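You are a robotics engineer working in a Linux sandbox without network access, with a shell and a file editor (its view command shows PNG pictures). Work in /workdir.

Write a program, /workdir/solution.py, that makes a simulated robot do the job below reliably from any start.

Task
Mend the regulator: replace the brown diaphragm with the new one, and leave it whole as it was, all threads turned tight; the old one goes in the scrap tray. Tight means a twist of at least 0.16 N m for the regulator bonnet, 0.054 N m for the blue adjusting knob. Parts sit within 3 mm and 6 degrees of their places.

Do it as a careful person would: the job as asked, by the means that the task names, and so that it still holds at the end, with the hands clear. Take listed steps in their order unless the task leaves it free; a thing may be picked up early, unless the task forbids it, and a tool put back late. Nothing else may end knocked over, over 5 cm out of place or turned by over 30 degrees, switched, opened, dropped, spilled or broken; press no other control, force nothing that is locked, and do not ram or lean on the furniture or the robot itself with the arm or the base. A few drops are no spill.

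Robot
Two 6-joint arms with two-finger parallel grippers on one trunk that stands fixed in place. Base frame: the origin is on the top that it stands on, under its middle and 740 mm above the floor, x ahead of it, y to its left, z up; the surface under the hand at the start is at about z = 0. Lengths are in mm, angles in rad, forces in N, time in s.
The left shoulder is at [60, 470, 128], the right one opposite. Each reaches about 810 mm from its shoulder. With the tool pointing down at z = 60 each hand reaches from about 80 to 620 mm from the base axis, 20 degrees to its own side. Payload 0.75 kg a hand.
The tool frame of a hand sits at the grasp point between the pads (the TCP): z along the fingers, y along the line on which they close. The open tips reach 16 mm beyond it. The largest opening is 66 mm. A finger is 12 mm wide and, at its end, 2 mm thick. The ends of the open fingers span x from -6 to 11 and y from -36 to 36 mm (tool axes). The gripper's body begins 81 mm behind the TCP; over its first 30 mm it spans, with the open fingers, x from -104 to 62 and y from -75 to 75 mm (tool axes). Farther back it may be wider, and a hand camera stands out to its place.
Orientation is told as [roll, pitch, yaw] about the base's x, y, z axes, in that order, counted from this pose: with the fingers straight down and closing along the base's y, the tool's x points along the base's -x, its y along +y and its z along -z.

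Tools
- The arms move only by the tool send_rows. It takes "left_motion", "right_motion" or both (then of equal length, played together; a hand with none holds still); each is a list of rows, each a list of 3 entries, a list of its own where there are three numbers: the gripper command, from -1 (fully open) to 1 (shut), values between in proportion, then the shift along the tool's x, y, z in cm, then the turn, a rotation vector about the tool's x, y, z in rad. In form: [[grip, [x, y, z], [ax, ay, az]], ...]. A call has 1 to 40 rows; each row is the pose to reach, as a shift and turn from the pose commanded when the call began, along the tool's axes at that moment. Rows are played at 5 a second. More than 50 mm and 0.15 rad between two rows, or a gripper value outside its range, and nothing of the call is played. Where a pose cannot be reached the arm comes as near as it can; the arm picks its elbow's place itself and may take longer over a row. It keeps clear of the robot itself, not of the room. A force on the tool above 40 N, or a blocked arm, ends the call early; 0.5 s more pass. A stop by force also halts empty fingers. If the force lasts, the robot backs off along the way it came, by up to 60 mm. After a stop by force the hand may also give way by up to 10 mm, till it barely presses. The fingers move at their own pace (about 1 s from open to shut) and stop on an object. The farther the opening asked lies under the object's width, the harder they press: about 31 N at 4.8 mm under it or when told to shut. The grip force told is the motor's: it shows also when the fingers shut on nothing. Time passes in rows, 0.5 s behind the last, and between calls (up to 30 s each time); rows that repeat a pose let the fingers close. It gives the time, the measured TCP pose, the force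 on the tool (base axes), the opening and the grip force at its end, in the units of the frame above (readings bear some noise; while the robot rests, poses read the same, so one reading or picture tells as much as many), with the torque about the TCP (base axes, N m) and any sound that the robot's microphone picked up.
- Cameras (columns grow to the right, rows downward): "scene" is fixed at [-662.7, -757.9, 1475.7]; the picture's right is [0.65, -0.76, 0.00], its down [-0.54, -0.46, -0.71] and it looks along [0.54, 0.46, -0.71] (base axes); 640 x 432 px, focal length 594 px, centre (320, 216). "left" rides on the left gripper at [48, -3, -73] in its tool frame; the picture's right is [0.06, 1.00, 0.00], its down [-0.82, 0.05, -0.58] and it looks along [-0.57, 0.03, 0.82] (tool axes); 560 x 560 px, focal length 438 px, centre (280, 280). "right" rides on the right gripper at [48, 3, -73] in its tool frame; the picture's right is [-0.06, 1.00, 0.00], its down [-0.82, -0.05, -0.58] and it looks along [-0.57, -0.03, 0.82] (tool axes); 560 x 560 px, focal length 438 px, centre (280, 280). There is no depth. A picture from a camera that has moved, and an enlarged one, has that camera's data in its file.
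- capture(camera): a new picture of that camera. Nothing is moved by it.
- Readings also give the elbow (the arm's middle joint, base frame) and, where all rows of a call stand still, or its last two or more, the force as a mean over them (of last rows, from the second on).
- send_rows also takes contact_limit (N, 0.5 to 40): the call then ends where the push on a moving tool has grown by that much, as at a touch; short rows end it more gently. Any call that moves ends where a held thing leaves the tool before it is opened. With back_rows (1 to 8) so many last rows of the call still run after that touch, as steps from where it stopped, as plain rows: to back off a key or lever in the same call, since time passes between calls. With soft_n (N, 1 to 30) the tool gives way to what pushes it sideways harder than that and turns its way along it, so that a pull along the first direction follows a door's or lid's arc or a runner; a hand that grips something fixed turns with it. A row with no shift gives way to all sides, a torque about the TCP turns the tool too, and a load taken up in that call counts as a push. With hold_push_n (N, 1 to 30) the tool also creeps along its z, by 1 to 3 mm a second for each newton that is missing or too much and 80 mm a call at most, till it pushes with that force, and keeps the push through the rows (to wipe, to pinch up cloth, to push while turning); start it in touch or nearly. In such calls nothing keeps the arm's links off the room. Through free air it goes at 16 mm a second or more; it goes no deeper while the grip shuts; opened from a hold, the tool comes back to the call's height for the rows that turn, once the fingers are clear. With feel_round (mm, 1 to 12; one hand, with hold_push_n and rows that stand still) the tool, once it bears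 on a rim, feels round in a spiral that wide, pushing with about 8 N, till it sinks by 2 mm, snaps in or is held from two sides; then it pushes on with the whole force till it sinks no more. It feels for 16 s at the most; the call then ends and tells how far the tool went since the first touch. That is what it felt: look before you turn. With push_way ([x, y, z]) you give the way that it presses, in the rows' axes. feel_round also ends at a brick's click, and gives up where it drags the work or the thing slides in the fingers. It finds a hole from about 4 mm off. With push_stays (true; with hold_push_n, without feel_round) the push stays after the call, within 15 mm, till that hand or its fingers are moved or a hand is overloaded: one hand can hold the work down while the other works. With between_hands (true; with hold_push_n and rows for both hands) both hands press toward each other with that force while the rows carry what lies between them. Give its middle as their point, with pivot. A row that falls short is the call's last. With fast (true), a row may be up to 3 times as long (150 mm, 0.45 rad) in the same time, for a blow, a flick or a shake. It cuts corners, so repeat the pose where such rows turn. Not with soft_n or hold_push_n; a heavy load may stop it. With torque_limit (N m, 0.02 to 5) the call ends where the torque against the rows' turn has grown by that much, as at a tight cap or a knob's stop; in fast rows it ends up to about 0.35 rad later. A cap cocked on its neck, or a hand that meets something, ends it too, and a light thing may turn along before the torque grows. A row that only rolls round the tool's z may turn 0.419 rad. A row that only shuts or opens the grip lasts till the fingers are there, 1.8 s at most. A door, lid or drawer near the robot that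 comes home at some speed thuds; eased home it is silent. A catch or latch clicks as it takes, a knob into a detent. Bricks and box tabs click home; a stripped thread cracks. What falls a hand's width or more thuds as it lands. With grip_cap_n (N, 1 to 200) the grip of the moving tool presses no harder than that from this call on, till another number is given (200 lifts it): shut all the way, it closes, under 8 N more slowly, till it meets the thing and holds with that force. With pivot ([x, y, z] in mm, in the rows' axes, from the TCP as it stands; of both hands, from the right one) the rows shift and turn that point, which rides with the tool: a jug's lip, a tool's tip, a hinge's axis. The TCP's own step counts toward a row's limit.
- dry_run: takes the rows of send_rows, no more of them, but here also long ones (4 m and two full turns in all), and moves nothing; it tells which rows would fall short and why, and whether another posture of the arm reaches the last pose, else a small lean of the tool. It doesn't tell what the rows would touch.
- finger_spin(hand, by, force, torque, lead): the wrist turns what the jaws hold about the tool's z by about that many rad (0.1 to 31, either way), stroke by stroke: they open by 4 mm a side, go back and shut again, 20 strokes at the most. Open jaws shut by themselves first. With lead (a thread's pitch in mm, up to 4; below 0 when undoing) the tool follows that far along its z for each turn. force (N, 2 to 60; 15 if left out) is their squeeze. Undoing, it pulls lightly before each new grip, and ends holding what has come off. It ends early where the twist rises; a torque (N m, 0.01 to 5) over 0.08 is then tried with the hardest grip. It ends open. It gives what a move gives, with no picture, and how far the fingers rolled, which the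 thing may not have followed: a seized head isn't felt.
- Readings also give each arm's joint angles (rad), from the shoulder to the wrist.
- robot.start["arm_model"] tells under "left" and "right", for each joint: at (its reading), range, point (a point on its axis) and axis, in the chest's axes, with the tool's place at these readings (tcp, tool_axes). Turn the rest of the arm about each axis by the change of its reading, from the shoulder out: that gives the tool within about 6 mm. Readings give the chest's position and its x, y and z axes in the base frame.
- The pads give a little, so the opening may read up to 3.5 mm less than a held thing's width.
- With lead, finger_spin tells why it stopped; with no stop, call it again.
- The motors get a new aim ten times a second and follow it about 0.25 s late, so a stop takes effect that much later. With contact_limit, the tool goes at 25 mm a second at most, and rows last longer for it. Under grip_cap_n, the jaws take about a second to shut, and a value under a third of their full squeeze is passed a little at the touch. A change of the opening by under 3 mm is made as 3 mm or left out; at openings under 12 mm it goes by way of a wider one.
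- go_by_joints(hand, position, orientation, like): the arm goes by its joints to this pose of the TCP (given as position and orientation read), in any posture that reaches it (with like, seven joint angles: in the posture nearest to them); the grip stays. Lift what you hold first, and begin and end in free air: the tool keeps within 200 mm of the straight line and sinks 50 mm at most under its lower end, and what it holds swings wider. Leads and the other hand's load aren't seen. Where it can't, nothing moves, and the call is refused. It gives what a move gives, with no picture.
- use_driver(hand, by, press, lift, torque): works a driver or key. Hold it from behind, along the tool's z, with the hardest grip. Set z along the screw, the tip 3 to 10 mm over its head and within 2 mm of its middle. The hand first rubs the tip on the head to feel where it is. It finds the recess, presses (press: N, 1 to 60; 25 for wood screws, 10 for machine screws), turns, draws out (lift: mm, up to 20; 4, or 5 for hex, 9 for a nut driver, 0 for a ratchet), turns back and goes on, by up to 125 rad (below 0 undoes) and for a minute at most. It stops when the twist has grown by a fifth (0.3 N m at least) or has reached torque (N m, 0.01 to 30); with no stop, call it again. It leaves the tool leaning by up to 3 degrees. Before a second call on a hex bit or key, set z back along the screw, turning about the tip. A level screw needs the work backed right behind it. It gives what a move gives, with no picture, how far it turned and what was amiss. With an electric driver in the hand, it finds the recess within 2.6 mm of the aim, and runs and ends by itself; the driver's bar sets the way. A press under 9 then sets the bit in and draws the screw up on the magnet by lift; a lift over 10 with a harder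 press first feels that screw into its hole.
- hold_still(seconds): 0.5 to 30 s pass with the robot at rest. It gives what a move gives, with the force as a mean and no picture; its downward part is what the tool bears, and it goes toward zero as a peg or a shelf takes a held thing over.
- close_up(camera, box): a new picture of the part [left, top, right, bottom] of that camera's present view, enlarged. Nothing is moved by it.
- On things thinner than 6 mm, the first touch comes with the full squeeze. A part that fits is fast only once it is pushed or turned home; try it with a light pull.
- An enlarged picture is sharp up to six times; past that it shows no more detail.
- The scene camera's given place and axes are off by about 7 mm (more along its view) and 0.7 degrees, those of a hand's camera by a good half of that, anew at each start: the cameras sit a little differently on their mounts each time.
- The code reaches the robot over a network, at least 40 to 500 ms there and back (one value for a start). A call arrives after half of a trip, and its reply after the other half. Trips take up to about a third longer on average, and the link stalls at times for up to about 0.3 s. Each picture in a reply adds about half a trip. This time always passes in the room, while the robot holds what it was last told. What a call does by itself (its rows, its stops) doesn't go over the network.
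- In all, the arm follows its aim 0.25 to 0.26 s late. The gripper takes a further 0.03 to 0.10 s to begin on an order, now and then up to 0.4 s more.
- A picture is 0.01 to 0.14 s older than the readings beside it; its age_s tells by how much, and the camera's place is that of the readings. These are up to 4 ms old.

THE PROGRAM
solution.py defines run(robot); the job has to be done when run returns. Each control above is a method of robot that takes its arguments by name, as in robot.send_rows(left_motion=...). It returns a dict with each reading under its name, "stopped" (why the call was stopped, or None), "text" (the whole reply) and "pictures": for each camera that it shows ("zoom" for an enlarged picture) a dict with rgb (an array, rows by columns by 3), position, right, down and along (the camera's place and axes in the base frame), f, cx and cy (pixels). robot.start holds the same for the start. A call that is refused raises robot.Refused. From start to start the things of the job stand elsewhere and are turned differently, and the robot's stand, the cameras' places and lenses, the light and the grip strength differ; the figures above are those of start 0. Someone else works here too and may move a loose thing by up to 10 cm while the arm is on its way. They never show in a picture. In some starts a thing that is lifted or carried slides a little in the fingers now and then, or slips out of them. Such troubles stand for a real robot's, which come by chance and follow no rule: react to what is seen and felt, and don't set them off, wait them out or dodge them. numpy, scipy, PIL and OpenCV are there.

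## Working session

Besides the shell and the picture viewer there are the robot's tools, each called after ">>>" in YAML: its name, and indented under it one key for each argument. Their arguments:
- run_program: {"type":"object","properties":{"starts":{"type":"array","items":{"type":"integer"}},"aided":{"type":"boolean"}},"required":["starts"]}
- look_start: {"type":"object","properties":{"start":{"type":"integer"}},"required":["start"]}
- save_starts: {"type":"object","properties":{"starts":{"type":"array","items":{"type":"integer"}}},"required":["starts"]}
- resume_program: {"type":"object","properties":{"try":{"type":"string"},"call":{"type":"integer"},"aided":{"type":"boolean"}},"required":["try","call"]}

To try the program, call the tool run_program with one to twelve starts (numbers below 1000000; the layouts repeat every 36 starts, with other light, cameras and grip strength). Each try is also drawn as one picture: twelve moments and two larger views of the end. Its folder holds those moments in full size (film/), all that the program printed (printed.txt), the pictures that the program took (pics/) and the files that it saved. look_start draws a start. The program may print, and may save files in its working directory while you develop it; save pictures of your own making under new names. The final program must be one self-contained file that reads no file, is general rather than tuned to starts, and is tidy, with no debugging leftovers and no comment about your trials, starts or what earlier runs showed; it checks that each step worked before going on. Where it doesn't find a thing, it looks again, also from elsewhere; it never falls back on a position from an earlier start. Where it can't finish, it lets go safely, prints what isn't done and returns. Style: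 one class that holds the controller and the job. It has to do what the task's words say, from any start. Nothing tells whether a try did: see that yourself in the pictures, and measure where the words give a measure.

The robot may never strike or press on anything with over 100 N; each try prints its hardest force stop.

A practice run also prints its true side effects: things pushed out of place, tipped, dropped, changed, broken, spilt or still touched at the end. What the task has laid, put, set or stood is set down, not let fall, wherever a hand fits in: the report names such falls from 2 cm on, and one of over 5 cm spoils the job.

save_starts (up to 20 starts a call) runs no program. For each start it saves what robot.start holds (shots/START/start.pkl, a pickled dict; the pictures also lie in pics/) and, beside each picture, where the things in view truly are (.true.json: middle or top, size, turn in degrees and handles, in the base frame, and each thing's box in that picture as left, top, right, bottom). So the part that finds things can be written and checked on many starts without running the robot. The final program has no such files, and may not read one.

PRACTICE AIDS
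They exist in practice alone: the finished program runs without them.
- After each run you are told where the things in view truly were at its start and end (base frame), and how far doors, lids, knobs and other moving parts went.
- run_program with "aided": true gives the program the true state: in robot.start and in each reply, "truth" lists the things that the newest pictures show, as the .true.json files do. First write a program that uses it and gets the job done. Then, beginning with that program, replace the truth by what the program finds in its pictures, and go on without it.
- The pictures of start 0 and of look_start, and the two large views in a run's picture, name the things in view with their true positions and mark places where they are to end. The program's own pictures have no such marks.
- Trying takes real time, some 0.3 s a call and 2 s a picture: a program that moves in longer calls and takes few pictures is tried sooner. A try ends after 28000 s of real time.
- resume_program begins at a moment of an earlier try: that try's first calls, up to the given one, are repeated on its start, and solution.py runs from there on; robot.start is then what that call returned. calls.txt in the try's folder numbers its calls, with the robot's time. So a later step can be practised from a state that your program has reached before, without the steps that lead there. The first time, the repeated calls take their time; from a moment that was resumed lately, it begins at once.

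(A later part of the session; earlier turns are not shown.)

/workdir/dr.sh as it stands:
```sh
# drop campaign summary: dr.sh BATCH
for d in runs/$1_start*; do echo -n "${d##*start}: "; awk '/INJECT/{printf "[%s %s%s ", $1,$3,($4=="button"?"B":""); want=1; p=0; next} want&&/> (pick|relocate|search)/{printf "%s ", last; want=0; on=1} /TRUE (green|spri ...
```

>>> run_program:
  starts: [212,213,214,215,216,217,218,219,220,221,222,223]
  aided: true

```text
start 212: the program ran to its end; ended at 1249 s after 731 calls; force stops 0; side effects: none; picture: runs/059_start212/film.png
truly, at the start (base frame, mm): new diaphragm middle [118.0, 80.0, 9.0], turned 30.0 degrees; regulator bonnet middle [200.0, 320.0, 84.0], turned -90.0 degrees; blue adjusting knob middle [200.0, 320.0, 129.0], turned -90.0 degrees; scrap tray top [267.0, 80.0, 4.0], turned -114.0 degrees; leaflet middle [491.0, 256.0, 133.0], turned -101.0 degrees; red hose plug middle [318.0, -360.0, 9.0], turned -90.0 degrees; hose chart middle [580.0, -450.0, 148.0], turned -90.0 degrees; red hose middle [225.0, -287.0, 5.0]; work gloves middle [468.0, 726.0, 13.0], turned -170.0 degrees
truly, at the end (base frame, mm): regulator bonnet middle [200.0, 320.0, 84.0], turned -59.0 degrees; blue adjusting knob middle [200.0, 320.0, 129.0], turned -59.0 degrees; brown diaphragm middle [270.0, 83.0, 15.0], turned -40.0 degrees; scrap tray top [267.0, 80.0, 4.0], turned -114.0 degrees; red hose plug middle [318.0, -360.0, 9.0], turned -90.0 degrees; leaflet middle [491.0, 256.0, 133.0], turned -101.0 degrees; hose chart middle [580.0, -450.0, 148.0], turned -90.0 degrees; scrap tray middle [267.0, 80.0, 15.0], turned -114.0 degrees; red hose middle [225.0, -287.0, 5.0]
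The regulator is mended.
calls 732 t 1249.2 cpu 58 MB 419

start 213: the program ran to its end; ended at 862 s after 602 calls; force stops 0; side effects: none; picture: runs/059_start213/film.png
truly, at the start (base frame, mm): new diaphragm middle [212.0, 225.0, 9.0], turned 62.0 degrees; regulator bonnet middle [250.0, 320.0, 84.0], turned -90.0 degrees; blue adjusting knob middle [250.0, 320.0, 129.0], turned -90.0 degrees; scrap tray top [196.0, 94.0, 4.0], turned -128.0 degrees; leaflet middle [465.0, 360.0, 133.0], turned -73.0 degrees; red hose plug middle [368.0, -360.0, 9.0], turned -90.0 degrees; red hose middle [275.0, -287.0, 5.0]; hose chart middle [630.0, -450.0, 148.0], turned -90.0 degrees; scrap tray middle [196.0, 94.0, 15.0], turned -128.0 degrees; red hose plug middle [368.0, -215.0, 9.0], turned -90.0 degrees
truly, at the end (base frame, mm): new diaphragm middle [46.0, 195.0, 11.0], turned 90.0 degrees; green spring middle [416.0, 43.0, 16.0], turned 87.0 degrees; spring button middle [318.0, -11.0, 10.0], turned 5.0 degrees; regulator bonnet middle [223.0, 591.0, 32.0], turned 39.0 degrees; brown diaphragm middle [198.0, 92.0, 13.0], turned 154.0 degrees; scrap tray top [196.0, 94.0, 4.0], turned -128.0 degrees; scrap tray middle [196.0, 94.0, 15.0], turned -128.0 degrees; red hose plug middle [368.0, -360.0, 9.0], turned -90.0 degrees; red hose middle [275.0, -287.0, 5.0]; hose chart middle [630.0, -450.0, 148.0], turned -90.0 degrees; red hose plug middle [368.0, -215.0, 9.0], turned -90.0 degrees
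Stopped: the new diaphragm could not be put in its place. Not done: fit the new diaphragm; put back the spring; put back the spring button; put back and tighten the bonnet; tighten the knob.
calls 603 t 862.0 cpu 100 MB 429

start 214: the program ran to its end; ended at 1249 s after 703 calls; force stops 0; side effects: none; picture: runs/059_start214/film.png
truly, at the start (base frame, mm): new diaphragm middle [113.0, 33.0, 9.0], turned -154.0 degrees; regulator bonnet middle [250.0, 270.0, 84.0], turned -90.0 degrees; blue adjusting knob middle [250.0, 270.0, 129.0], turned -90.0 degrees; scrap tray top [263.0, 122.0, 4.0], turned 42.0 degrees; leaflet middle [477.0, 192.0, 133.0], turned -92.0 degrees; red hose plug middle [368.0, -410.0, 9.0], turned -90.0 degrees; red hose middle [275.0, -337.0, 5.0]; scrap tray middle [263.0, 122.0, 15.0], turned 42.0 degrees; red hose plug middle [368.0, -265.0, 9.0], turned -90.0 degrees; hose chart middle [630.0, -500.0, 148.0], turned -90.0 degrees; blue hose plug middle [368.0, -205.0, 9.0], turned -90.0 degrees; work gloves middle [518.0, 676.0, 13.0], turned -170.0 degrees
truly, at the end (base frame, mm): regulator bonnet middle [250.0, 270.0, 84.0], turned -48.0 degrees; blue adjusting knob middle [250.0, 270.0, 129.0], turned -48.0 degrees; brown diaphragm middle [268.0, 123.0, 13.0], turned 131.0 degrees; scrap tray top [263.0, 122.0, 4.0], turned 42.0 degrees; leaflet middle [477.0, 192.0, 133.0], turned -92.0 degrees; scrap tray middle [263.0, 122.0, 15.0], turned 42.0 degrees; red hose plug middle [368.0, -410.0, 9.0], turned -90.0 degrees; red hose middle [275.0, -337.0, 5.0]; red hose plug middle [368.0, -265.0, 9.0], turned -90.0 degrees; hose chart middle [630.0, -500.0, 148.0], turned -90.0 degrees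; blue hose plug middle [368.0, -205.0, 9.0], turned -90.0 degrees
The regulator is mended.
calls 704 t 1248.6 cpu 92 MB 441

start 215: the program ran to its end; ended at 1151 s after 763 calls; force stops 0; side effects: none; picture: runs/059_start215/film.png
truly, at the start (base frame, mm): new diaphragm middle [163.0, 91.0, 9.0], turned 132.0 degrees; regulator bonnet middle [200.0, 220.0, 84.0], turned -90.0 degrees; blue adjusting knob middle [200.0, 220.0, 129.0], turned -90.0 degrees; scrap tray top [226.0, -100.0, 4.0], turned -72.0 degrees; red hose plug middle [318.0, -460.0, 9.0], turned -90.0 degrees; red hose middle [225.0, -387.0, 5.0]; red hose plug middle [318.0, -315.0, 9.0], turned -90.0 degrees; hose chart middle [580.0, -550.0, 148.0], turned -90.0 degrees; work gloves middle [468.0, 626.0, 13.0], turned -170.0 degrees; blue hose plug middle [318.0, -255.0, 9.0], turned -90.0 degrees; leaflet middle [442.0, 168.0, 133.0], turned -94.0 degrees
truly, at the end (base frame, mm): regulator bonnet middle [200.0, 220.0, 84.0], turned -28.0 degrees; blue adjusting knob middle [200.0, 220.0, 129.0], turned -28.0 degrees; brown diaphragm middle [229.0, -102.0, 13.0], turned -33.0 degrees; scrap tray top [226.0, -100.0, 4.0], turned -72.0 degrees; leaflet middle [442.0, 168.0, 133.0], turned -94.0 degrees; red hose plug middle [318.0, -460.0, 9.0], turned -90.0 degrees; red hose middle [225.0, -387.0, 5.0]; red hose plug middle [318.0, -315.0, 9.0], turned -90.0 degrees; hose chart middle [580.0, -550.0, 148.0], turned -90.0 degrees; blue hose plug middle [318.0, -255.0, 9.0], turned -90.0 degrees; scrap tray middle [226.0, -100.0, 15.0], turned -72.0 degrees
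The regulator is mended.
calls 764 t 1151.1 cpu 72 MB 421

start 216: the program ran to its end; ended at 1298 s after 760 calls; force stops 0; side effects: none; picture: runs/059_start216/film.png
truly, at the start (base frame, mm): new diaphragm middle [216.0, 168.0, 9.0], turned -62.0 degrees; regulator bonnet middle [200.0, 320.0, 84.0], turned -90.0 degrees; blue adjusting knob middle [200.0, 320.0, 129.0], turned -90.0 degrees; scrap tray top [198.0, 29.0, 4.0], turned -55.0 degrees; red hose plug middle [318.0, -360.0, 9.0], turned -90.0 degrees; hose chart middle [580.0, -450.0, 148.0], turned -90.0 degrees; red hose middle [225.0, -287.0, 5.0]; leaflet middle [476.0, 249.0, 133.0], turned -101.0 degrees; red hose plug middle [318.0, -215.0, 9.0], turned -90.0 degrees; work gloves middle [468.0, 726.0, 13.0], turned -170.0 degrees; blue hose plug middle [318.0, -155.0, 9.0], turned -90.0 degrees
truly, at the end (base frame, mm): new diaphragm middle [216.0, 168.0, 9.0], turned -62.0 degrees; green spring middle [376.0, 545.0, 16.0], turned -104.0 degrees; spring button middle [257.0, 710.0, 10.0], turned 140.0 degrees; regulator bonnet middle [253.0, 506.0, 32.0], turned 26.0 degrees; brown diaphragm middle [202.0, 81.0, 39.0], turned 159.0 degrees; scrap tray top [198.0, 29.0, 4.0], turned -56.0 degrees; scrap tray middle [198.0, 29.0, 15.0], turned -56.0 degrees; red hose plug middle [318.0, -360.0, 9.0], turned -90.0 degrees; hose chart middle [580.0, -450.0, 148.0], turned -90.0 degrees; leaflet middle [476.0, 249.0, 133.0], turned -101.0 degrees; red hose middle [225.0, -287.0, 5.0]; red hose plug middle [318.0, -215.0, 9.0], turned -90.0 degrees; blue hose plug middle [318.0, -155.0, 9.0], turned -90.0 degrees
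Stopped: the brown diaphragm could not be put in its place. Not done: scrap the brown diaphragm; fit the new diaphragm; put back the spring; put back the spring button; put back and tighten the bonnet; tighten the knob.
calls 761 t 1298.5 cpu 236 MB 445

start 217: the program ran to its end; ended at 1024 s after 655 calls; force stops 0; side effects: none; picture: runs/059_start217/film.png
truly, at the start (base frame, mm): new diaphragm middle [147.0, 52.0, 9.0], turned -131.0 degrees; regulator bonnet middle [250.0, 70.0, 84.0], turned -90.0 degrees; blue adjusting knob middle [250.0, 70.0, 129.0], turned -90.0 degrees; scrap tray top [314.0, -83.0, 4.0], turned -82.0 degrees; scrap tray middle [314.0, -83.0, 15.0], turned -82.0 degrees; leaflet middle [513.0, 117.0, 133.0], turned -95.0 degrees; work gloves middle [518.0, 476.0, 13.0], turned -170.0 degrees
truly, at the end (base frame, mm): regulator bonnet middle [250.0, 70.0, 84.0], turned 80.0 degrees; blue adjusting knob middle [250.0, 70.0, 129.0], turned 80.0 degrees; brown diaphragm middle [316.0, -84.0, 13.0], turned -52.0 degrees; scrap tray top [314.0, -83.0, 4.0], turned -82.0 degrees; red hose middle [275.0, -537.0, 5.0]; red hose plug middle [368.0, -465.0, 9.0], turned -90.0 degrees; blue hose plug middle [368.0, -405.0, 9.0], turned -90.0 degrees; scrap tray middle [314.0, -83.0, 15.0], turned -82.0 degrees; leaflet middle [513.0, 117.0, 133.0], turned -95.0 degrees; red hose plug middle [368.0, -610.0, 9.0], turned -90.0 degrees; hose chart middle [630.0, -700.0, 148.0], turned -90.0 degrees
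The regulator is mended.
calls 656 t 1023.6 cpu 67 MB 431

start 218: the program ran to its end; ended at 1296 s after 552 calls; force stops 0; side effects: none; picture: runs/059_start218/film.png
truly, at the start (base frame, mm): new diaphragm middle [36.0, 145.0, 9.0], turned -128.0 degrees; regulator bonnet middle [150.0, 320.0, 84.0], turned -90.0 degrees; blue adjusting knob middle [150.0, 320.0, 129.0], turned -90.0 degrees; scrap tray top [272.0, 44.0, 4.0], turned -80.0 degrees; leaflet middle [384.0, 376.0, 133.0], turned -77.0 degrees; hose chart middle [530.0, -450.0, 148.0], turned -90.0 degrees; red hose plug middle [268.0, -360.0, 9.0], turned -90.0 degrees; blue hose plug middle [268.0, -155.0, 9.0], turned -90.0 degrees
truly, at the end (base frame, mm): new diaphragm middle [36.0, 145.0, 9.0], turned -128.0 degrees; green spring middle [150.0, 320.0, 77.0], turned -90.0 degrees; spring button middle [222.0, 247.0, 12.0], turned 112.0 degrees; regulator bonnet middle [188.0, 671.0, 32.0], turned 105.0 degrees; blue adjusting knob middle [188.0, 671.0, 80.0], turned 104.0 degrees; brown diaphragm middle [150.0, 320.0, 66.0], turned -90.0 degrees; scrap tray top [272.0, 44.0, 4.0], turned -80.0 degrees; hose chart middle [530.0, -450.0, 148.0], turned -90.0 degrees; red hose plug middle [268.0, -360.0, 9.0], turned -90.0 degrees; leaflet middle [385.0, 376.0, 133.0], turned -77.0 degrees; work gloves middle [418.0, 726.0, 13.0], turned -170.0 degrees; blue hose plug middle [268.0, -155.0, 9.0], turned -90.0 degrees
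Stopped: the spring button was not found. Not done: take off the spring button; take out the spring; scrap the brown diaphragm; fit the new diaphragm; put back the spring; put back the spring button; put back and tighten the bonnet; tighten the knob.
calls 553 t 1296.0 cpu 392 MB 419

start 219: the program ran to its end; ended at 1895 s after 1247 calls; force stops 0; side effects: none; picture: runs/059_start219/film.png
truly, at the start (base frame, mm): new diaphragm middle [278.0, 164.0, 9.0], turned 160.0 degrees; regulator bonnet middle [250.0, 270.0, 84.0], turned -90.0 degrees; blue adjusting knob middle [250.0, 270.0, 129.0], turned -90.0 degrees; scrap tray top [223.0, -16.0, 4.0], turned 138.0 degrees; red hose plug middle [368.0, -410.0, 9.0], turned -90.0 degrees; red hose middle [275.0, -337.0, 5.0]; leaflet middle [491.0, 175.0, 133.0], turned -74.0 degrees; work gloves middle [518.0, 676.0, 13.0], turned -170.0 degrees; red hose plug middle [368.0, -265.0, 9.0], turned -90.0 degrees; hose chart middle [630.0, -500.0, 148.0], turned -90.0 degrees
truly, at the end (base frame, mm): regulator bonnet middle [250.0, 270.0, 84.0], turned 31.0 degrees; blue adjusting knob middle [250.0, 270.0, 129.0], turned 31.0 degrees; brown diaphragm middle [220.0, -13.0, 15.0], turned 8.0 degrees; scrap tray top [225.0, -19.0, 4.0], turned 138.0 degrees; leaflet middle [491.0, 175.0, 133.0], turned -74.0 degrees; red hose plug middle [368.0, -410.0, 9.0], turned -90.0 degrees; red hose middle [275.0, -337.0, 5.0]; red hose plug middle [368.0, -265.0, 9.0], turned -90.0 degrees; scrap tray middle [225.0, -19.0, 15.0], turned 138.0 degrees; hose chart middle [630.0, -500.0, 148.0], turned -90.0 degrees
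The regulator is mended.
calls 1248 t 1894.6 cpu 219 MB 492

start 220: the program ran to its end; ended at 952 s after 686 calls; force stops 0; side effects: none; picture: runs/059_start220/film.png
truly, at the start (base frame, mm): new diaphragm middle [342.0, -29.0, 9.0], turned 39.0 degrees; regulator bonnet middle [300.0, 120.0, 84.0], turned -90.0 degrees; blue adjusting knob middle [300.0, 120.0, 129.0], turned -90.0 degrees; scrap tray top [218.0, -81.0, 4.0], turned -68.0 degrees; scrap tray middle [218.0, -81.0, 15.0], turned -68.0 degrees; leaflet middle [629.0, 160.0, 133.0], turned -90.0 degrees; blue hose plug middle [418.0, -355.0, 9.0], turned -90.0 degrees; work gloves middle [568.0, 526.0, 13.0], turned -170.0 degrees
truly, at the end (base frame, mm): regulator bonnet middle [300.0, 120.0, 84.0], turned 8.0 degrees; blue adjusting knob middle [300.0, 120.0, 129.0], turned 8.0 degrees; brown diaphragm middle [217.0, -89.0, 13.0], turned 103.0 degrees; scrap tray top [218.0, -81.0, 4.0], turned -68.0 degrees; red hose middle [325.0, -487.0, 5.0]; red hose plug middle [418.0, -415.0, 9.0], turned -90.0 degrees; red hose plug middle [418.0, -560.0, 9.0], turned -90.0 degrees; blue hose plug middle [418.0, -355.0, 9.0], turned -90.0 degrees; scrap tray middle [218.0, -81.0, 15.0], turned -68.0 degrees; leaflet middle [629.0, 160.0, 133.0], turned -90.0 degrees
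The regulator is mended.
calls 687 t 951.5 cpu 60 MB 410

start 221: the program ran to its end; ended at 808 s after 374 calls; force stops 0; side effects: none; picture: runs/059_start221/film.png
truly, at the start (base frame, mm): new diaphragm middle [134.0, 163.0, 9.0], turned 92.0 degrees; regulator bonnet middle [250.0, 270.0, 84.0], turned -90.0 degrees; blue adjusting knob middle [250.0, 270.0, 129.0], turned -90.0 degrees; scrap tray top [264.0, 97.0, 4.0], turned -148.0 degrees; red hose plug middle [368.0, -410.0, 9.0], turned -90.0 degrees; red hose middle [275.0, -337.0, 5.0]; red hose plug middle [368.0, -265.0, 9.0], turned -90.0 degrees; hose chart middle [630.0, -500.0, 148.0], turned -90.0 degrees; leaflet middle [530.0, 190.0, 133.0], turned -81.0 degrees
truly, at the end (base frame, mm): new diaphragm middle [134.0, 163.0, 9.0], turned 92.0 degrees; green spring middle [250.0, 270.0, 77.0], turned -90.0 degrees; spring button middle [312.0, 311.0, 10.0], turned -109.0 degrees; regulator bonnet middle [264.0, 441.0, 32.0], turned -83.0 degrees; blue adjusting knob middle [264.0, 441.0, 80.0], turned -84.0 degrees; brown diaphragm middle [250.0, 270.0, 66.0], turned -90.0 degrees; scrap tray top [264.0, 97.0, 4.0], turned -148.0 degrees; scrap tray middle [264.0, 97.0, 15.0], turned -148.0 degrees; red hose plug middle [368.0, -410.0, 9.0], turned -90.0 degrees; red hose middle [275.0, -337.0, 5.0]; red hose plug middle [368.0, -265.0, 9.0], turned -90.0 degrees; hose chart middle [630.0, -500.0, 148.0], turned -90.0 degrees
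Stopped: the place for the spring button is out of reach. Not done: take off the spring button; take out the spring; scrap the brown diaphragm; fit the new diaphragm; put back the spring; put back the spring button; put back and tighten the bonnet; tighten the knob.
calls 375 t 808.1 cpu 206 MB 442

start 222: the program ran to its end; ended at 767 s after 450 calls; force stops 0; side effects: none; picture: runs/059_start222/film.png
truly, at the start (base frame, mm): new diaphragm middle [266.0, 45.0, 9.0], turned -83.0 degrees; regulator bonnet middle [250.0, 270.0, 84.0], turned -90.0 degrees; blue adjusting knob middle [250.0, 270.0, 129.0], turned -90.0 degrees; scrap tray top [51.0, 131.0, 4.0], turned -118.0 degrees; red hose plug middle [368.0, -410.0, 9.0], turned -90.0 degrees; red hose middle [275.0, -337.0, 5.0]; leaflet middle [462.0, 173.0, 133.0], turned -86.0 degrees; red hose plug middle [368.0, -265.0, 9.0], turned -90.0 degrees; hose chart middle [630.0, -500.0, 148.0], turned -90.0 degrees; blue hose plug middle [368.0, -205.0, 9.0], turned -90.0 degrees
truly, at the end (base frame, mm): new diaphragm middle [266.0, 45.0, 9.0], turned -83.0 degrees; green spring middle [69.0, -6.0, 13.0], turned -158.0 degrees; spring button middle [180.0, 107.0, 10.0], turned 134.0 degrees; regulator bonnet middle [295.0, 462.0, 32.0], turned 12.0 degrees; blue adjusting knob middle [295.0, 462.0, 80.0], turned 10.0 degrees; brown diaphragm middle [250.0, 270.0, 66.0], turned -90.0 degrees; scrap tray top [51.0, 131.0, 4.0], turned -118.0 degrees; leaflet middle [462.0, 173.0, 133.0], turned -86.0 degrees; red hose plug middle [368.0, -410.0, 9.0], turned -90.0 degrees; scrap tray middle [51.0, 131.0, 15.0], turned -118.0 degrees; red hose middle [275.0, -337.0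, 5.0]; red hose plug middle [368.0, -265.0, 9.0], turned -90.0 degrees; hose chart middle [630.0, -500.0, 148.0], turned -90.0 degrees; blue hose plug middle [368.0, -205.0, 9.0], turned -90.0 degrees
Stopped: the spring could not be put in its place. Not done: take out the spring; scrap the brown diaphragm; fit the new diaphragm; put back the spring; put back the spring button; put back and tighten the bonnet; tighten the knob.
calls 451 t 766.7 cpu 103 MB 438

start 223: the program ran to its end; ended at 1605 s after 1074 calls; force stops 0; side effects: none; picture: runs/059_start223/film.png
truly, at the start (base frame, mm): new diaphragm middle [183.0, 131.0, 9.0], turned 118.0 degrees; regulator bonnet middle [250.0, 220.0, 84.0], turned -90.0 degrees; blue adjusting knob middle [250.0, 220.0, 129.0], turned -90.0 degrees; scrap tray top [171.0, -69.0, 4.0], turned -93.0 degrees; leaflet middle [454.0, 286.0, 133.0], turned -87.0 degrees; red hose plug middle [368.0, -460.0, 9.0], turned -90.0 degrees; red hose middle [275.0, -387.0, 5.0]; red hose plug middle [368.0, -315.0, 9.0], turned -90.0 degrees; blue hose plug middle [368.0, -255.0, 9.0], turned -90.0 degrees; hose chart middle [630.0, -550.0, 148.0], turned -90.0 degrees
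truly, at the end (base frame, mm): new diaphragm middle [191.0, 642.0, 11.0], turned 166.0 degrees; green spring middle [144.0, 283.0, 16.0], turned 157.0 degrees; spring button middle [305.0, 11.0, 10.0], turned 162.0 degrees; regulator bonnet middle [243.0, 382.0, 32.0], turned 54.0 degrees; blue adjusting knob middle [243.0, 382.0, 80.0], turned 48.0 degrees; brown diaphragm middle [170.0, -70.0, 13.0], turned 82.0 degrees; scrap tray top [171.0, -69.0, 4.0], turned -93.0 degrees; red hose plug middle [368.0, -460.0, 9.0], turned -90.0 degrees; red hose middle [275.0, -387.0, 5.0]; red hose plug middle [368.0, -315.0, 9.0], turned -90.0 degrees; work gloves middle [518.0, 626.0, 13.0], turned -170.0 degrees; blue hose plug middle [368.0, -255.0, 9.0], turned -90.0 degrees; hose chart middle [630.0, -550.0, 148.0], turned -90.0 degrees; leaflet middle [454.0, 286.0, 133.0], turned -87.0 degrees
Stopped: the new diaphragm could not be put in its place. Not done: fit the new diaphragm; put back the spring; put back the spring button; put back and tighten the bonnet; tighten the knob.
calls 1075 t 1604.8 cpu 193 MB 469
```

```bash
cd /workdir && ls && wc -l main.py && sh dr.sh 059 | head -80
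```

```text
bench.py
cache
cal1.pkl
cal1.py
cal25.pkl
core.py
dbg.sh
dev
devlog.py
dr.sh
exp1.py
exp2.py
exp3.py
exp4.py
geo10.py
geo2.pkl
geo2.py
geo3.py
geo4.py
geo5.py
geo6.py
geo7.py
geo8.py
geo9.py
hook.py
inj.sh
ins.sh
last.sh
lay.py
ld.py
lib1.py
lib2.py
loose.pkl
main.py
mk.sh
mkres.py
mont.py
ol.sh
old
pics
pics.py
rp.py
runs
sag.pkl
shots
sm.sh
solution.py
st.py
start0
t1.py
t10.py
t11.py
t12.py
t13.py
t14.py
t15.py
t16.py
t17.py
t18.py
t19.py
t2.py
t20.py
t21.py
t22.py
t23.py
t24.py
t25.py
t26.py
t27.py
t28.py
t29.py
t3.py
t30.py
t31.py
t32.py
t33.py
t34.py
t35.py
t36.py
t37.py
t38.py
t39.py
t4.py
t40.py
t41.py
t42.py
t43.py
t44.py
t45.py
t46.py
t47.py
t48.py
t49.py
t5.py
t50.py
t6.py
t7.py
t8.py
t9.py
tr.sh
v
1589 main.py
212: [124 new t 0 z9.0 ok picks 2] [272 springB t 120 z12.0 ok picks 2] [377 brown t 134 z11.0 ok picks 4] [504 spring t 0 z16.0 ok picks 2]  The regulator is mended.
213: [210 springB t 0 z10.0 ok picks 2] [282 spring t 0 z16.0 ok picks 2] [383 new t 134 z11.0 FAIL picks 22] Stopped: the new diaphragm could not be put in its place. No
214: [127 new t 0 z9.0 ok picks 2] [271 springB t 180 z10.0 ok picks 5] [390 spring t 0 z16.0 ok picks 2]  The regulator is mended.
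215: [208 springB t 0 z10.0 ok picks 2] [281 spring t 90 z13.0 ok picks 2] [358 brown t 180 z9.0 ok picks 2] [438 new t 0 z9.0 ok picks 3]  The regulator is mended.
216: [210 springB t 180 z10.0 ok picks 6] [379 brown t 0 z39.0 FAIL picks 22] Stopped: the brown diaphragm could not be put in its place. 
217: [213 springB t 120 z12.0 ok picks 2] [315 brown t 42 z62.0 ok picks 2] [376 new t 0 z9.0 ok picks 2] [435 spring t 0 z16.0 ok picks 2]  The regulator is mended.
218: [216 springB t 120 z12.0 FAIL picks 8] Stopped: the spring button was not found. Not done: take off
219: [205 springB t 180 z10.0 ok picks 4] [356 brown t 134 z11.0 ok picks 3] [427 new t 134 z11.0 ok picks 21] [990 spring t 90 z13.0 ok picks 3]  The regulator is mended.
220: [206 springB t 0 z10.0 ok picks 2] [268 spring t 180 z16.0 ok picks 2] [332 brown t 180 z9.0 ok picks 2] [414 new t 0 z9.0 ok picks 2]  The regulator is mended.
221: [203 springB t 0 z10.0 FAIL picks 4] Stopped: the place for the spring button is out of reach. No
222: [233 spring t 90 z13.0 FAIL picks 22] Stopped: the spring could not be put in its place. Not done:
223: [276 brown t 0 z9.0 ok picks 2] [330 new t 180 z9.0 FAIL picks 21] Stopped: the new diaphragm could not be put in its place. No
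```

```bash
cd /workdir && sed -n 1,420p main.py
```

```text
"""Replace the diaphragm of a pressure regulator, working with the left hand.

Lengths are in mm and angles in rad. Poses are 4 x 4 matrices in the base frame; a part's
own frame has its origin in the middle of its foot and z along its axis.
"""
import itertools
from contextlib import suppress
from functools import partial
from types import SimpleNamespace as Record

import cv2
import numpy as np
from numpy.linalg import inv, norm
from scipy.ndimage import distance_transform_edt, map_coordinates, maximum_filter
from scipy.optimize import least_squares
from scipy.spatial.transform import Rotation

UP = np.array([0.0, 0.0, 1.0])
DOWN = np.diag([-1.0, 1.0, -1.0])
HANGING = np.diag([-1.0, 1.0, -1.0, 1.0])


# ---------------------------------------------------------------- geometry

def unit(vectors):
    return vectors / norm(vectors, axis=-1, keepdims=True)


def turn(vector):
    return cv2.Rodrigues(np.array(vector, float))[0]


def pose(position=(0, 0, 0), rotation=np.eye(3)):
    frame = np.eye(4)
    frame[:3, :3], frame[:3, 3] = rotation, position
    return frame


def upright(position, yaw=0.0):
    return pose(position, turn(yaw * UP))


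def leaning(position, yaw, lean, way):
    """An upright frame whose foot is then swung by an angle toward a bearing."""
    return pose(position, turn([lean * np.sin(way), -lean * np.cos(way), 0]) @ turn(yaw * UP))


def raised(frame, height):
    return pose(height * UP) @ frame


def apply(frame, points):
    return np.asarray(points, float) @ frame[:3, :3].T + frame[:3, 3]


def difference(goal, frame):
    """Shift and rotation vector that lead from a frame to a goal."""
    rotation = Rotation.from_matrix(goal[:3, :3] @ frame[:3, :3].T)
    return np.r_[goal[:3, 3] - frame[:3, 3], rotation.as_rotvec()]


def bearing(vector):
    return np.arctan2(vector[1], vector[0])


def tilt(frame):
    return np.arccos(np.clip(frame[2, 2], -1, 1))


def foot_height(part, lean):
    """How high the middle of a part's foot is when it rests on the table with this lean."""
    return max(radius * abs(np.sin(lean)) - z * np.cos(lean) for radius, z in part.rims)


def oddity(part, frame):
    """How unlikely a part is to lie so: fallen over, or at a lean at which it would not rest."""
    lean = tilt(frame)
    return 0.02 * lean + 0.6 * min(abs(lean - rest) for rest in (0, *dict(part.rests)))


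def apart(first, second):
    """Level distance between two poses."""
    return norm(first[:2, 3] - second[:2, 3])


def beside(points, cylinders):
    """Level distance from each point to each upright cylinder (x, y, radius, top)."""
    return norm(points[..., None, :2] - cylinders[:, :2], axis=-1) - cylinders[:, 2]


def clearance(points, cylinders):
    return np.maximum(beside(points, cylinders), points[:, 2:] - cylinders[:, 3]).min()


def read_pose(reply, side='left'):
    rotation = Rotation.from_euler('xyz', reply[side + '_orientation']).as_matrix()
    return pose(reply[side + '_position'], rotation @ DOWN)


def camera_pose(picture):
    axes = np.c_[picture['right'], picture['down'], picture['along']]
    return pose(picture['position'], Rotation.from_matrix(axes).as_matrix())


# ---------------------------------------------------------------- what things look like
# An outline lists points on a thing's edges as seen from an eye: each with its tangent, the
# colour plane that is high on its left ('any' where either side may be the brighter), and by
# how much the real edge may stray.

CLOSE = 200  # from farther away, fine edges blur and are left out


def grain(colours, spread):
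    """Cosine and sine of twice the bearing of the steps round each pixel; 0 where faint."""
    smooth = cv2.GaussianBlur(colours, (0, 0), 0.7)
    x, y = (cv2.Sobel(smooth, -1, *order) / 8 for order in ((1, 0), (0, 1)))
    xx, xy, yy = (cv2.GaussianBlur((first * second).sum(2), (0, 0), spread)
                  for first, second in ((x, x), (x, y), (y, y)))
    return np.dstack([xx - yy, 2 * xy]) / (xx + yy + 0.015 ** 2)[..., None]


def segment(start, end, count, plane, slack=0.0):
    points = np.linspace(start, end, count)
    tangents = np.tile(unit(points[-1] - points[0]), (count, 1))
    return points, tangents, [plane] * count, [slack] * count


def arc(radius, centre, middle, span, count, plane, sense=1, slack=0.0):
    angles = middle + span * (np.arange(count) * 2 + 1 - count) / count
    spokes = np.c_[np.cos(angles), np.sin(angles), np.zeros(count)]
    return centre + radius * spokes, sense * np.cross(UP, spokes), [plane] * count, [slack] * count


def flanks(eye, radius, low, high, count, plane, slack=0.0):
    half = np.arccos(radius / max(radius, norm(eye[:2])))
    lines = []
    for side in (-1, 1):
        foot = turn((bearing(eye) + side * half) * UP) @ [radius, 0, 0]
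        lines.append(segment(*(foot + low * UP, foot + high * UP)[::side], count, plane, slack))
    return lines


def join(edges):
    return [np.concatenate(column) for column in zip(*edges)]


def clear_of(edge, eye, discs, depth=1):
    """An edge less the points seen through level discs (x, y, z, radius), out to a depth."""
    rays, discs = edge[0] - eye, np.array(discs, float)
    along = (discs[:, 2] - eye[2]) / rays[:, 2:]
    miss = norm(eye[:2] + rays[:, None, :2] * along[..., None] - discs[:, :2], axis=2)
    covered = ((along > 0) & (along < depth) & (miss < discs[:, 3])).any(1)
    return [np.array(column)[~covered] for column in edge]


def hub_outline(eye, metal):
    """A diaphragm's plate and peg, which stay in sight when it lies in the regulator."""
    near, far = bearing(eye), bearing(-eye)
    plate = [arc(15.2, 2.2 * UP, near, 1.3, 24, metal),
             clear_of(arc(15.4, 3.7 * UP, far, 1.7, 36, metal), eye, [(0, 0, 17, 7.4)])]
    details = [arc(17.25, 2.55 * UP, near, 1.4, 24, 'dark'),
               arc(7, 15.35 * UP, near, 0.7, 10, 'dark', -1, slack=0.15),
               arc(6.35, 18 * UP, near, np.pi, 20, 'any')]
    return join(plate + details if norm(eye) < CLOSE else plate)


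def diaphragm_outline(eye, metal, rubber):
    if unit(eye)[2] < -0.25:
        return join([arc(22, 0 * UP, 0, np.pi, 80, rubber, -1)])
    return join([hub_outline(eye, metal),
                 arc(22, 0 * UP, bearing(eye), 1.55, 26, rubber, slack=0.25),
                 arc(22, 1.3 * UP, bearing(-eye), 1.55, 30, rubber)])


def spring_outline(eye):
    edges = flanks(eye, 12.86, 6, 27, 10, 'green', 0.25)
    for height, end in ((2.5, 1), (30, -1)):
        over = np.copysign(1, eye[2] - height)
        middle = bearing(end * over * eye)
        wire, *rest = arc(11.3, height * UP, middle, 1.4, 26, 'green', over, 0.25)
        edges.append((wire + 1.6 * unit(np.cross(rest[0], eye - wire)), *rest))
    return join(edges)


def button_outline(eye):
    """The rims and flanks of a turned profile (radius, height), less what it hides itself."""
    profile = np.array([(7, 0.1), (8, 1.1), (8, 6.1), (13.25, 6.1), (13.25, 10.1), (7.5, 10.1),
                        (7.5, 20.1)])
    edges = [arc(radius, z * UP, 0, np.pi, int(3.5 * radius), 'any') for radius, z in profile]
    for (radius, low), (_, high) in zip(profile[1::2], profile[2::2]):
        edges += flanks(eye, radius, low + 1.5, high - 1, int((high - low) / 2), 'any')
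    edges = join(edges)
    rays = edges[0][:, None] + unit(eye - edges[0])[:, None] * np.arange(1, 28)[:, None]
    solid = np.interp(rays[..., 2], profile[:, 1], profile[:, 0], 0, 0)
    hidden = (norm(rays[..., :2], axis=2) < solid - 0.05).any(1)
    return [column[~hidden] for column in edges]


def knob_outline(eye):
    near, far = bearing(eye), bearing(-eye)
    return join([arc(17.9, 100.1 * UP, far, 1.3, 40, 'blue'),
                 arc(17.9, 100.1 * UP, near, 1.5, 24, 'any'),
                 arc(19.6, 82 * UP, near, 1.1, 10, 'blue', slack=1.2),
                 *flanks(eye, 20.3, 84, 95, 5, 'blue', 0.8)])


def bonnet_outline(eye):
    rims = [arc(19.45, 61.45 * UP, bearing(eye), 1.2, 24, 'any'),
            arc(16.92, 64.45 * UP, bearing(eye), 1.2, 24, 'any'),
            arc(29.47, 2.4 * UP, bearing(eye), 1.1, 22, 'any')]
    return join([knob_outline(eye), clear_of(join(rims), eye, [(0, 0, 82, 20)])])


def gauge_outline(eye, centre=np.zeros(3)):
    return join([arc(22.1, centre, 0, np.pi, 36, 'white')])


def turned(outline, rotation, eye):
    """The outline of a thing that is turned about the middle of its foot."""
    points, tangents, *rest = outline(eye @ rotation)
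    return points @ rotation.T, tangents @ rotation.T, *rest


def regulator_outline(eye):
    """The gauges' faces, the base plate and its lugs, less what the body hides."""
    edges = [gauge_outline(eye, centre) for centre in GAUGES]
    for side, (start, end, count, top, bevel) in itertools.product((-1, 1), PLATE):
        start, end = side * np.array([[*start, 0.0], [*end, 0.0]])
        out = np.cross(unit(end - start), UP)
        beyond = (eye - start) @ out
        wall = np.interp(beyond / eye[2], [0.1, 0.2], [0.4 * top, 0.7])
        shift = bevel * (unit(out * eye[2] - beyond * UP) - out)
        shift += UP * (wall + bevel if beyond > 0 else top - bevel)
        edges.append(segment(start + shift, end + shift, count, 'dark'))
    return clear_of(join(edges), eye, BODY)


def finger_corners(gap, side):
    return FINGER * [1, side, 1] + [0, side * gap / 2, 0]


def finger_outline(eye, gap):
    edges = []
    for side, (first, count) in itertools.product((-1, 1), ((0, 20), (2, 10), (3, 24))):
        start, end = finger_corners(gap, side)[first:first + 2] - TIPS
        ends = (0.9 * start + 0.1 * end, 0.1 * start + 0.9 * end)
        edges.append(segment(*ends[::side], count, 'dark'))
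    return join(edges)


# The regulator: gauge faces, plate edges (from, to, points, height, bevel), and its bulk as
# level discs (x, y, z, radius).
GAUGES = np.array([[62.07, -52.05, 51.5], [62.07, 52.05, 51.5]])
PLATE = [((40, -41), (40, 41), 24, 11.7, 1.5), ((36, 45), (16, 45), 8, 11.7, 1.5),
         ((-16, 45), (-36, 45), 8, 11.7, 1.5), ((12, 50), (12, 64), 6, 3.2, 0),
         ((-12, 64), (-12, 50), 6, 3.2, 0), ((9, 66.9), (-9, 66.9), 7, 3.2, 0)]
BODY = np.array(
    [(0, 0, z, 31 if z < 80 else 22.5) for z in range(15, 153, 8)]
    + [(0, y, z, 15 if -80 < y < -60 else 9) for y in range(-96, 52, 7) for z in (33, 40, 47)]
    + [(*gauge[:2] * share, 40, 7) for gauge in GAUGES for share in np.arange(0.35, 0.75, 0.06)]
    + [(*gauge[:2], z, 26) for gauge in GAUGES for z in (32, 40, 48)], float)

# What the arm must keep clear of, as upright cylinders (x, y, radius, top): the opened
# regulator in its own frame, the leaflet leaning back from its foot, and the camera mast.
BULK = [(0, 0, 32, 62), (0, 0, 56, 12), (0, 45, 12, 50), (0, -45, 12, 50), (0, -66, 16, 55),
        (0, -78, 17, 55), (0, -97, 10, 50), *((*gauge[:2], 26, 53) for gauge in GAUGES)]
LEAFLET = [(x, y, 20, min(270, 1.9 * (x + 20)))
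           for x in range(20, 171, 25) for y in range(-200, 201, 25)]
MAST = [(0, 0, 48, 45), (0, 0, 28, 900)]

# The loose parts.
#   pinch, width: where the pads take hold, and the jaws' gap there
#   sink: how far the part may slide down in the fingers
#   seat, proud: height of its foot in the regulator, and how much higher it may seem to sit
#   gates, play: heights at which it could catch going in, and how well it has to be centred
#   drop: the height at which it is let go
#   core: what shows of its outline in the regulator
#   colour, under: a ring on it (radius, height), and the plane and range of that ring's colour,
#     seen from above and, where that differs, from below
#   rims, rests: the rims (radius, height) it can rest on, and the leans at which it can lie
#     fallen over, each with the bearings, from the outward one, in which to look for it
PIPES, RIM, ALL_ROUND = 47, 62, np.linspace(-np.pi, np.pi, 40, endpoint=False)
DIAPHRAGM = dict(radius=22, height=18, pinch=13, width=14, opening=34, squeeze=200, sink=3,
                 seat=57, proud=1.5, gates=[RIM], play=0.5, drop=59.5, rims=[(22, 0), (7, 17.5)],
                 rests=[(2.34, ALL_ROUND[::2]), (np.pi, [0])])
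NEW = Record(name='new diaphragm', **DIAPHRAGM, colour=(19, 1, 'brown', -0.5, 0.14),
             outline=partial(diaphragm_outline, metal='brass', rubber='black'),
             core=partial(hub_outline, metal='brass'), under=(11, 0, 'light', 0, 0.55))
OLD = Record(name='brown diaphragm', **DIAPHRAGM, colour=(19, 1, 'brown', 0.14, np.inf),
             outline=partial(diaphragm_outline, metal='pale', rubber='brown'),
             core=partial(hub_outline, metal='pale'), under=(11, 0, 'brown', 0.14, np.inf))
SPRING = Record(name='spring', radius=13, height=32, pinch=17, width=26, opening=46, squeeze=18,
                sink=8, seat=61, proud=2.5, gates=[75, RIM], play=0.7, drop=61,
                outline=spring_outline, core=spring_outline, colour=(11, 16, 'pale', 0.6, np.inf),
                rims=[(13, 0)], rests=[(np.pi / 2, np.linspace(-1.47, 1.47, 16))])
BUTTON = Record(name='spring button', radius=13, height=20, pinch=18, width=15, opening=36,
                squeeze=200, sink=3, seat=87, proud=1.5, gates=[93], play=0.7, drop=87.5,
                outline=button_outline, core=button_outline, colour=(10, 10, 'yellow', -0.15, 0.07),
                rims=[(7, 0), (13.25, 10), (7.5, 20)],
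                rests=[(0.75, ALL_ROUND), (2.09, ALL_ROUND), (np.pi, [0])])
BONNET = Record(name='bonnet', radius=30, height=100, pinch=43, width=39, opening=60, squeeze=200,
                sink=38, seat=56, proud=2.5, gates=[110, 76, RIM], play=0.6, drop=56,
                outline=bonnet_outline, core=bonnet_outline, colour=(12, 100, 'blue', 0.1, np.inf),
                rims=[(30, 0)], rests=[])
TRAY = Record(name='scrap tray', radius=70, height=30, floor=4)

# Once they have fallen over, the button and the diaphragms are taken by their rims.
BY_RIM = {part.name: Record(**{**vars(part), **grip}) for part, grip in (
    (BUTTON, dict(pinch=8, width=26, opening=40)),
    (NEW, dict(pinch=1, width=43, opening=58, squeeze=12)),
    (OLD, dict(pinch=1, width=43, opening=58, squeeze=12)))}

# The threads, and the height of the bonnet's foot when it is tight. pinch is a height over the
# table; brake is the twist that ends a stroke, twist the reading to turn up to, and least the
# mean of two readings that proves the thread tight for all the wrist's friction.
PITCH, CLOSED = 1.5, 52
KNOB_THREAD = Record(name='knob', pinch=137, turns=2, brake=0.06, twist=0.25, least=0.14)
BONNET_THREAD = Record(name='bonnet', pinch=97, turns=3.4, brake=0.12, twist=0.31, least=0.23)

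# The hand, in the tool frame: a finger's corners, the tips, the middle of the pads, points on
# the outside of a shut finger and on the camera and body, and the camera's free line of sight.
FINGER = np.array([[13.5, 11.4, -10], [8.4, -0.4, 16], [6, 0, 16], [-2.1, -0.1, 16],
                   [-22.4, 5.6, -40]])
TIPS = np.array([0.0, 0.0, 16.0])
PADS = np.array([0.0, 0.0, 10.0])
FINGER_HULL = np.array([(-4, 2, 16), (9, 2, 16), (-12, 12, -10), (14, 12, -10), (-22, 22, -35),
                        (20, 22, -35), (-35, 0, -58), (-35, 30, -58), (25, 30, -58)])
HULL = np.array([(x, y, -58) for x in (45, 75) for y in (-23, 0, 23)]
                + [(x, y, -81) for x in (-104, -60, -20, 20, 62) for y in (-75, -35, 0, 35, 75)])
GAZE = unit(np.array([-0.37, 0.0, 0.93]))

# The arm: its moving joints, how far friction holds each behind its command, how far a step
# scatters, the room kept to the ends of the ranges, and what is added to that for a grasp.
JOINTS = [0, 1, 3, 4, 5, 6]
FRICTION = np.array([2.2, 11, 9, 3.8, 5, 2.5]) / 1000
SCATTER = np.array([1.4, 1.8, 1.8, 2.0, 2.4, 2.0]) / 1000
MARGIN = np.array([0.01, 0.1, 0.3, 0.1, 0.06, 0.1])
SPARE = np.array([0.02, 0.05, 0.12, 0.05, 0.03, 0.1])
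DROOP = (-6e-5, 2e-5)  # what each mm of reach adds to the shoulder's sag and to its friction
WAIST_RANGE = (-1.1, 1.328)  # farther round, the arm meets its own stand
WRIST, REACH, NEAREST, LIMB_RADIUS = -200 * UP, 606, 200, 50
LEANS = np.arange(0, 0.8, 0.07)
UPRIGHT = 0.09  # the most that a part may lean in the fingers when it is fitted
FALLEN = 0.45  # a part that leans more is taken with the hand leaning the same way

# How far (mm) edges are sought in the successive rounds of fitting a part.
CLOSING_IN = [4, 2.5, 1.5, 0.8, 0.6]

# Survey stations (x, y, yaw) that between them show all the table the left hand can reach.
SAFE_HEIGHT = 300
STATIONS = [(210, 400, -1.57), (160, 280, -1.57), (200, 90, -1.57), (280, 0, -1.57),
            (170, 260, -2.7), (190, 270, 0), (190, 60, 0), (300, 170, 0), (230, 380, 0.8),
            (200, 600, 0.8)]
MAP_CORNER, MAP_CELL, MAP_SIZE = np.array([-150.0, -350.0, 0.0]), 2.0, (400, 560)


class RegulatorRepair:
    """Drives the left arm by sight and carries out the repair."""

    def __init__(self, robot):
        start = robot.start
        self.robot = robot
        self.model = start['arm_model']['left']
        self.chest = pose(start['chest position'], np.transpose(start['chest axes']))
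        self.shoulder = apply(self.chest, self.model['point'][1])
        self.limits = np.array([WAIST_RANGE, *np.array(self.model['range'])[JOINTS[1:]]]).T
        self.offsets = np.zeros(6)
        self.sag, self.drag = np.array([0, -0.009, -0.007, 0, 0, 0]), FRICTION
        self.aim = read_pose(start)
        self.grip = -1.0
        self.mount = self.read_mount = inv(self.aim) @ camera_pose(start['pictures']['left'])
        self.gain = np.ones(3, np.float32)
        self.table = np.zeros(MAP_SIZE[::-1])
        self.clutter = self.table < 0
        self.view = self.regulator = self.leaflet = self.closed_height = self.open_height = None
        self.places, self.blocked, self.bumps = {}, [], 0
        self.held = self.in_hand = self.grasped = None
        self.note(start)

    # ------------------------------------------------------------ kinematics

    def chain(self, joints):
        """The tool's pose at these joint angles, and its Jacobian."""
        frame, axes, points = self.chest, [], []
        for angle, index in zip(joints, JOINTS):
            axis, point = unit(np.array(self.model['axis'][index])), self.model['point'][index]
            axes.append(frame[:3, :3] @ axis)
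            points.append(apply(frame, point))
            rotation = turn(axis * (angle - self.model['at'][index]))
            frame = frame @ pose(point - rotation @ point, rotation)
        u, _, v = np.linalg.svd(np.transpose(self.model['tool_axes']))
        tool = frame @ pose(self.model['tcp'], u @ v)
        return tool, np.c_[np.cross(axes, tool[:3, 3] - points), axes].T

    def solve(self, goal, joints):
        """The joint angles, near these, that put the tool at the goal."""
        for _ in range(40):
            tool, jacobian = self.chain(joints)
            step = np.linalg.lstsq(jacobian, difference(goal, tool), rcond=None)[0]
            joints = joints + step / max(1.0, abs(step).max() / 0.3)
            if abs(step).max() < 1e-5:
                break
        return joints

    def posture(self, goal, margin=MARGIN):
        """True joint angles for a goal, or None where it is not comfortably in reach."""
        wrist = apply(goal, WRIST) - self.shoulder
        low, high = self.limits + self.offsets + [margin, -margin]
        waist = -bearing(wrist)
        if norm(wrist) > REACH or waist > high[0] + 0.02:
            return None
        roll = (waist + bearing(-goal[:3, 0]) + np.pi) % (2 * np.pi) - np.pi
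        joints = self.solve(goal, np.array([waist, 0.0, 1.5, 0.0, 1.5, roll]))
        inside = (joints > low).all() and (joints < high).all()
        return joints if inside and norm(difference(goal, self.chain(joints)[0])) < 0.1 else None

    @property
    def tool(self):
        return self.chain(self.joints + self.offsets)[0]
```

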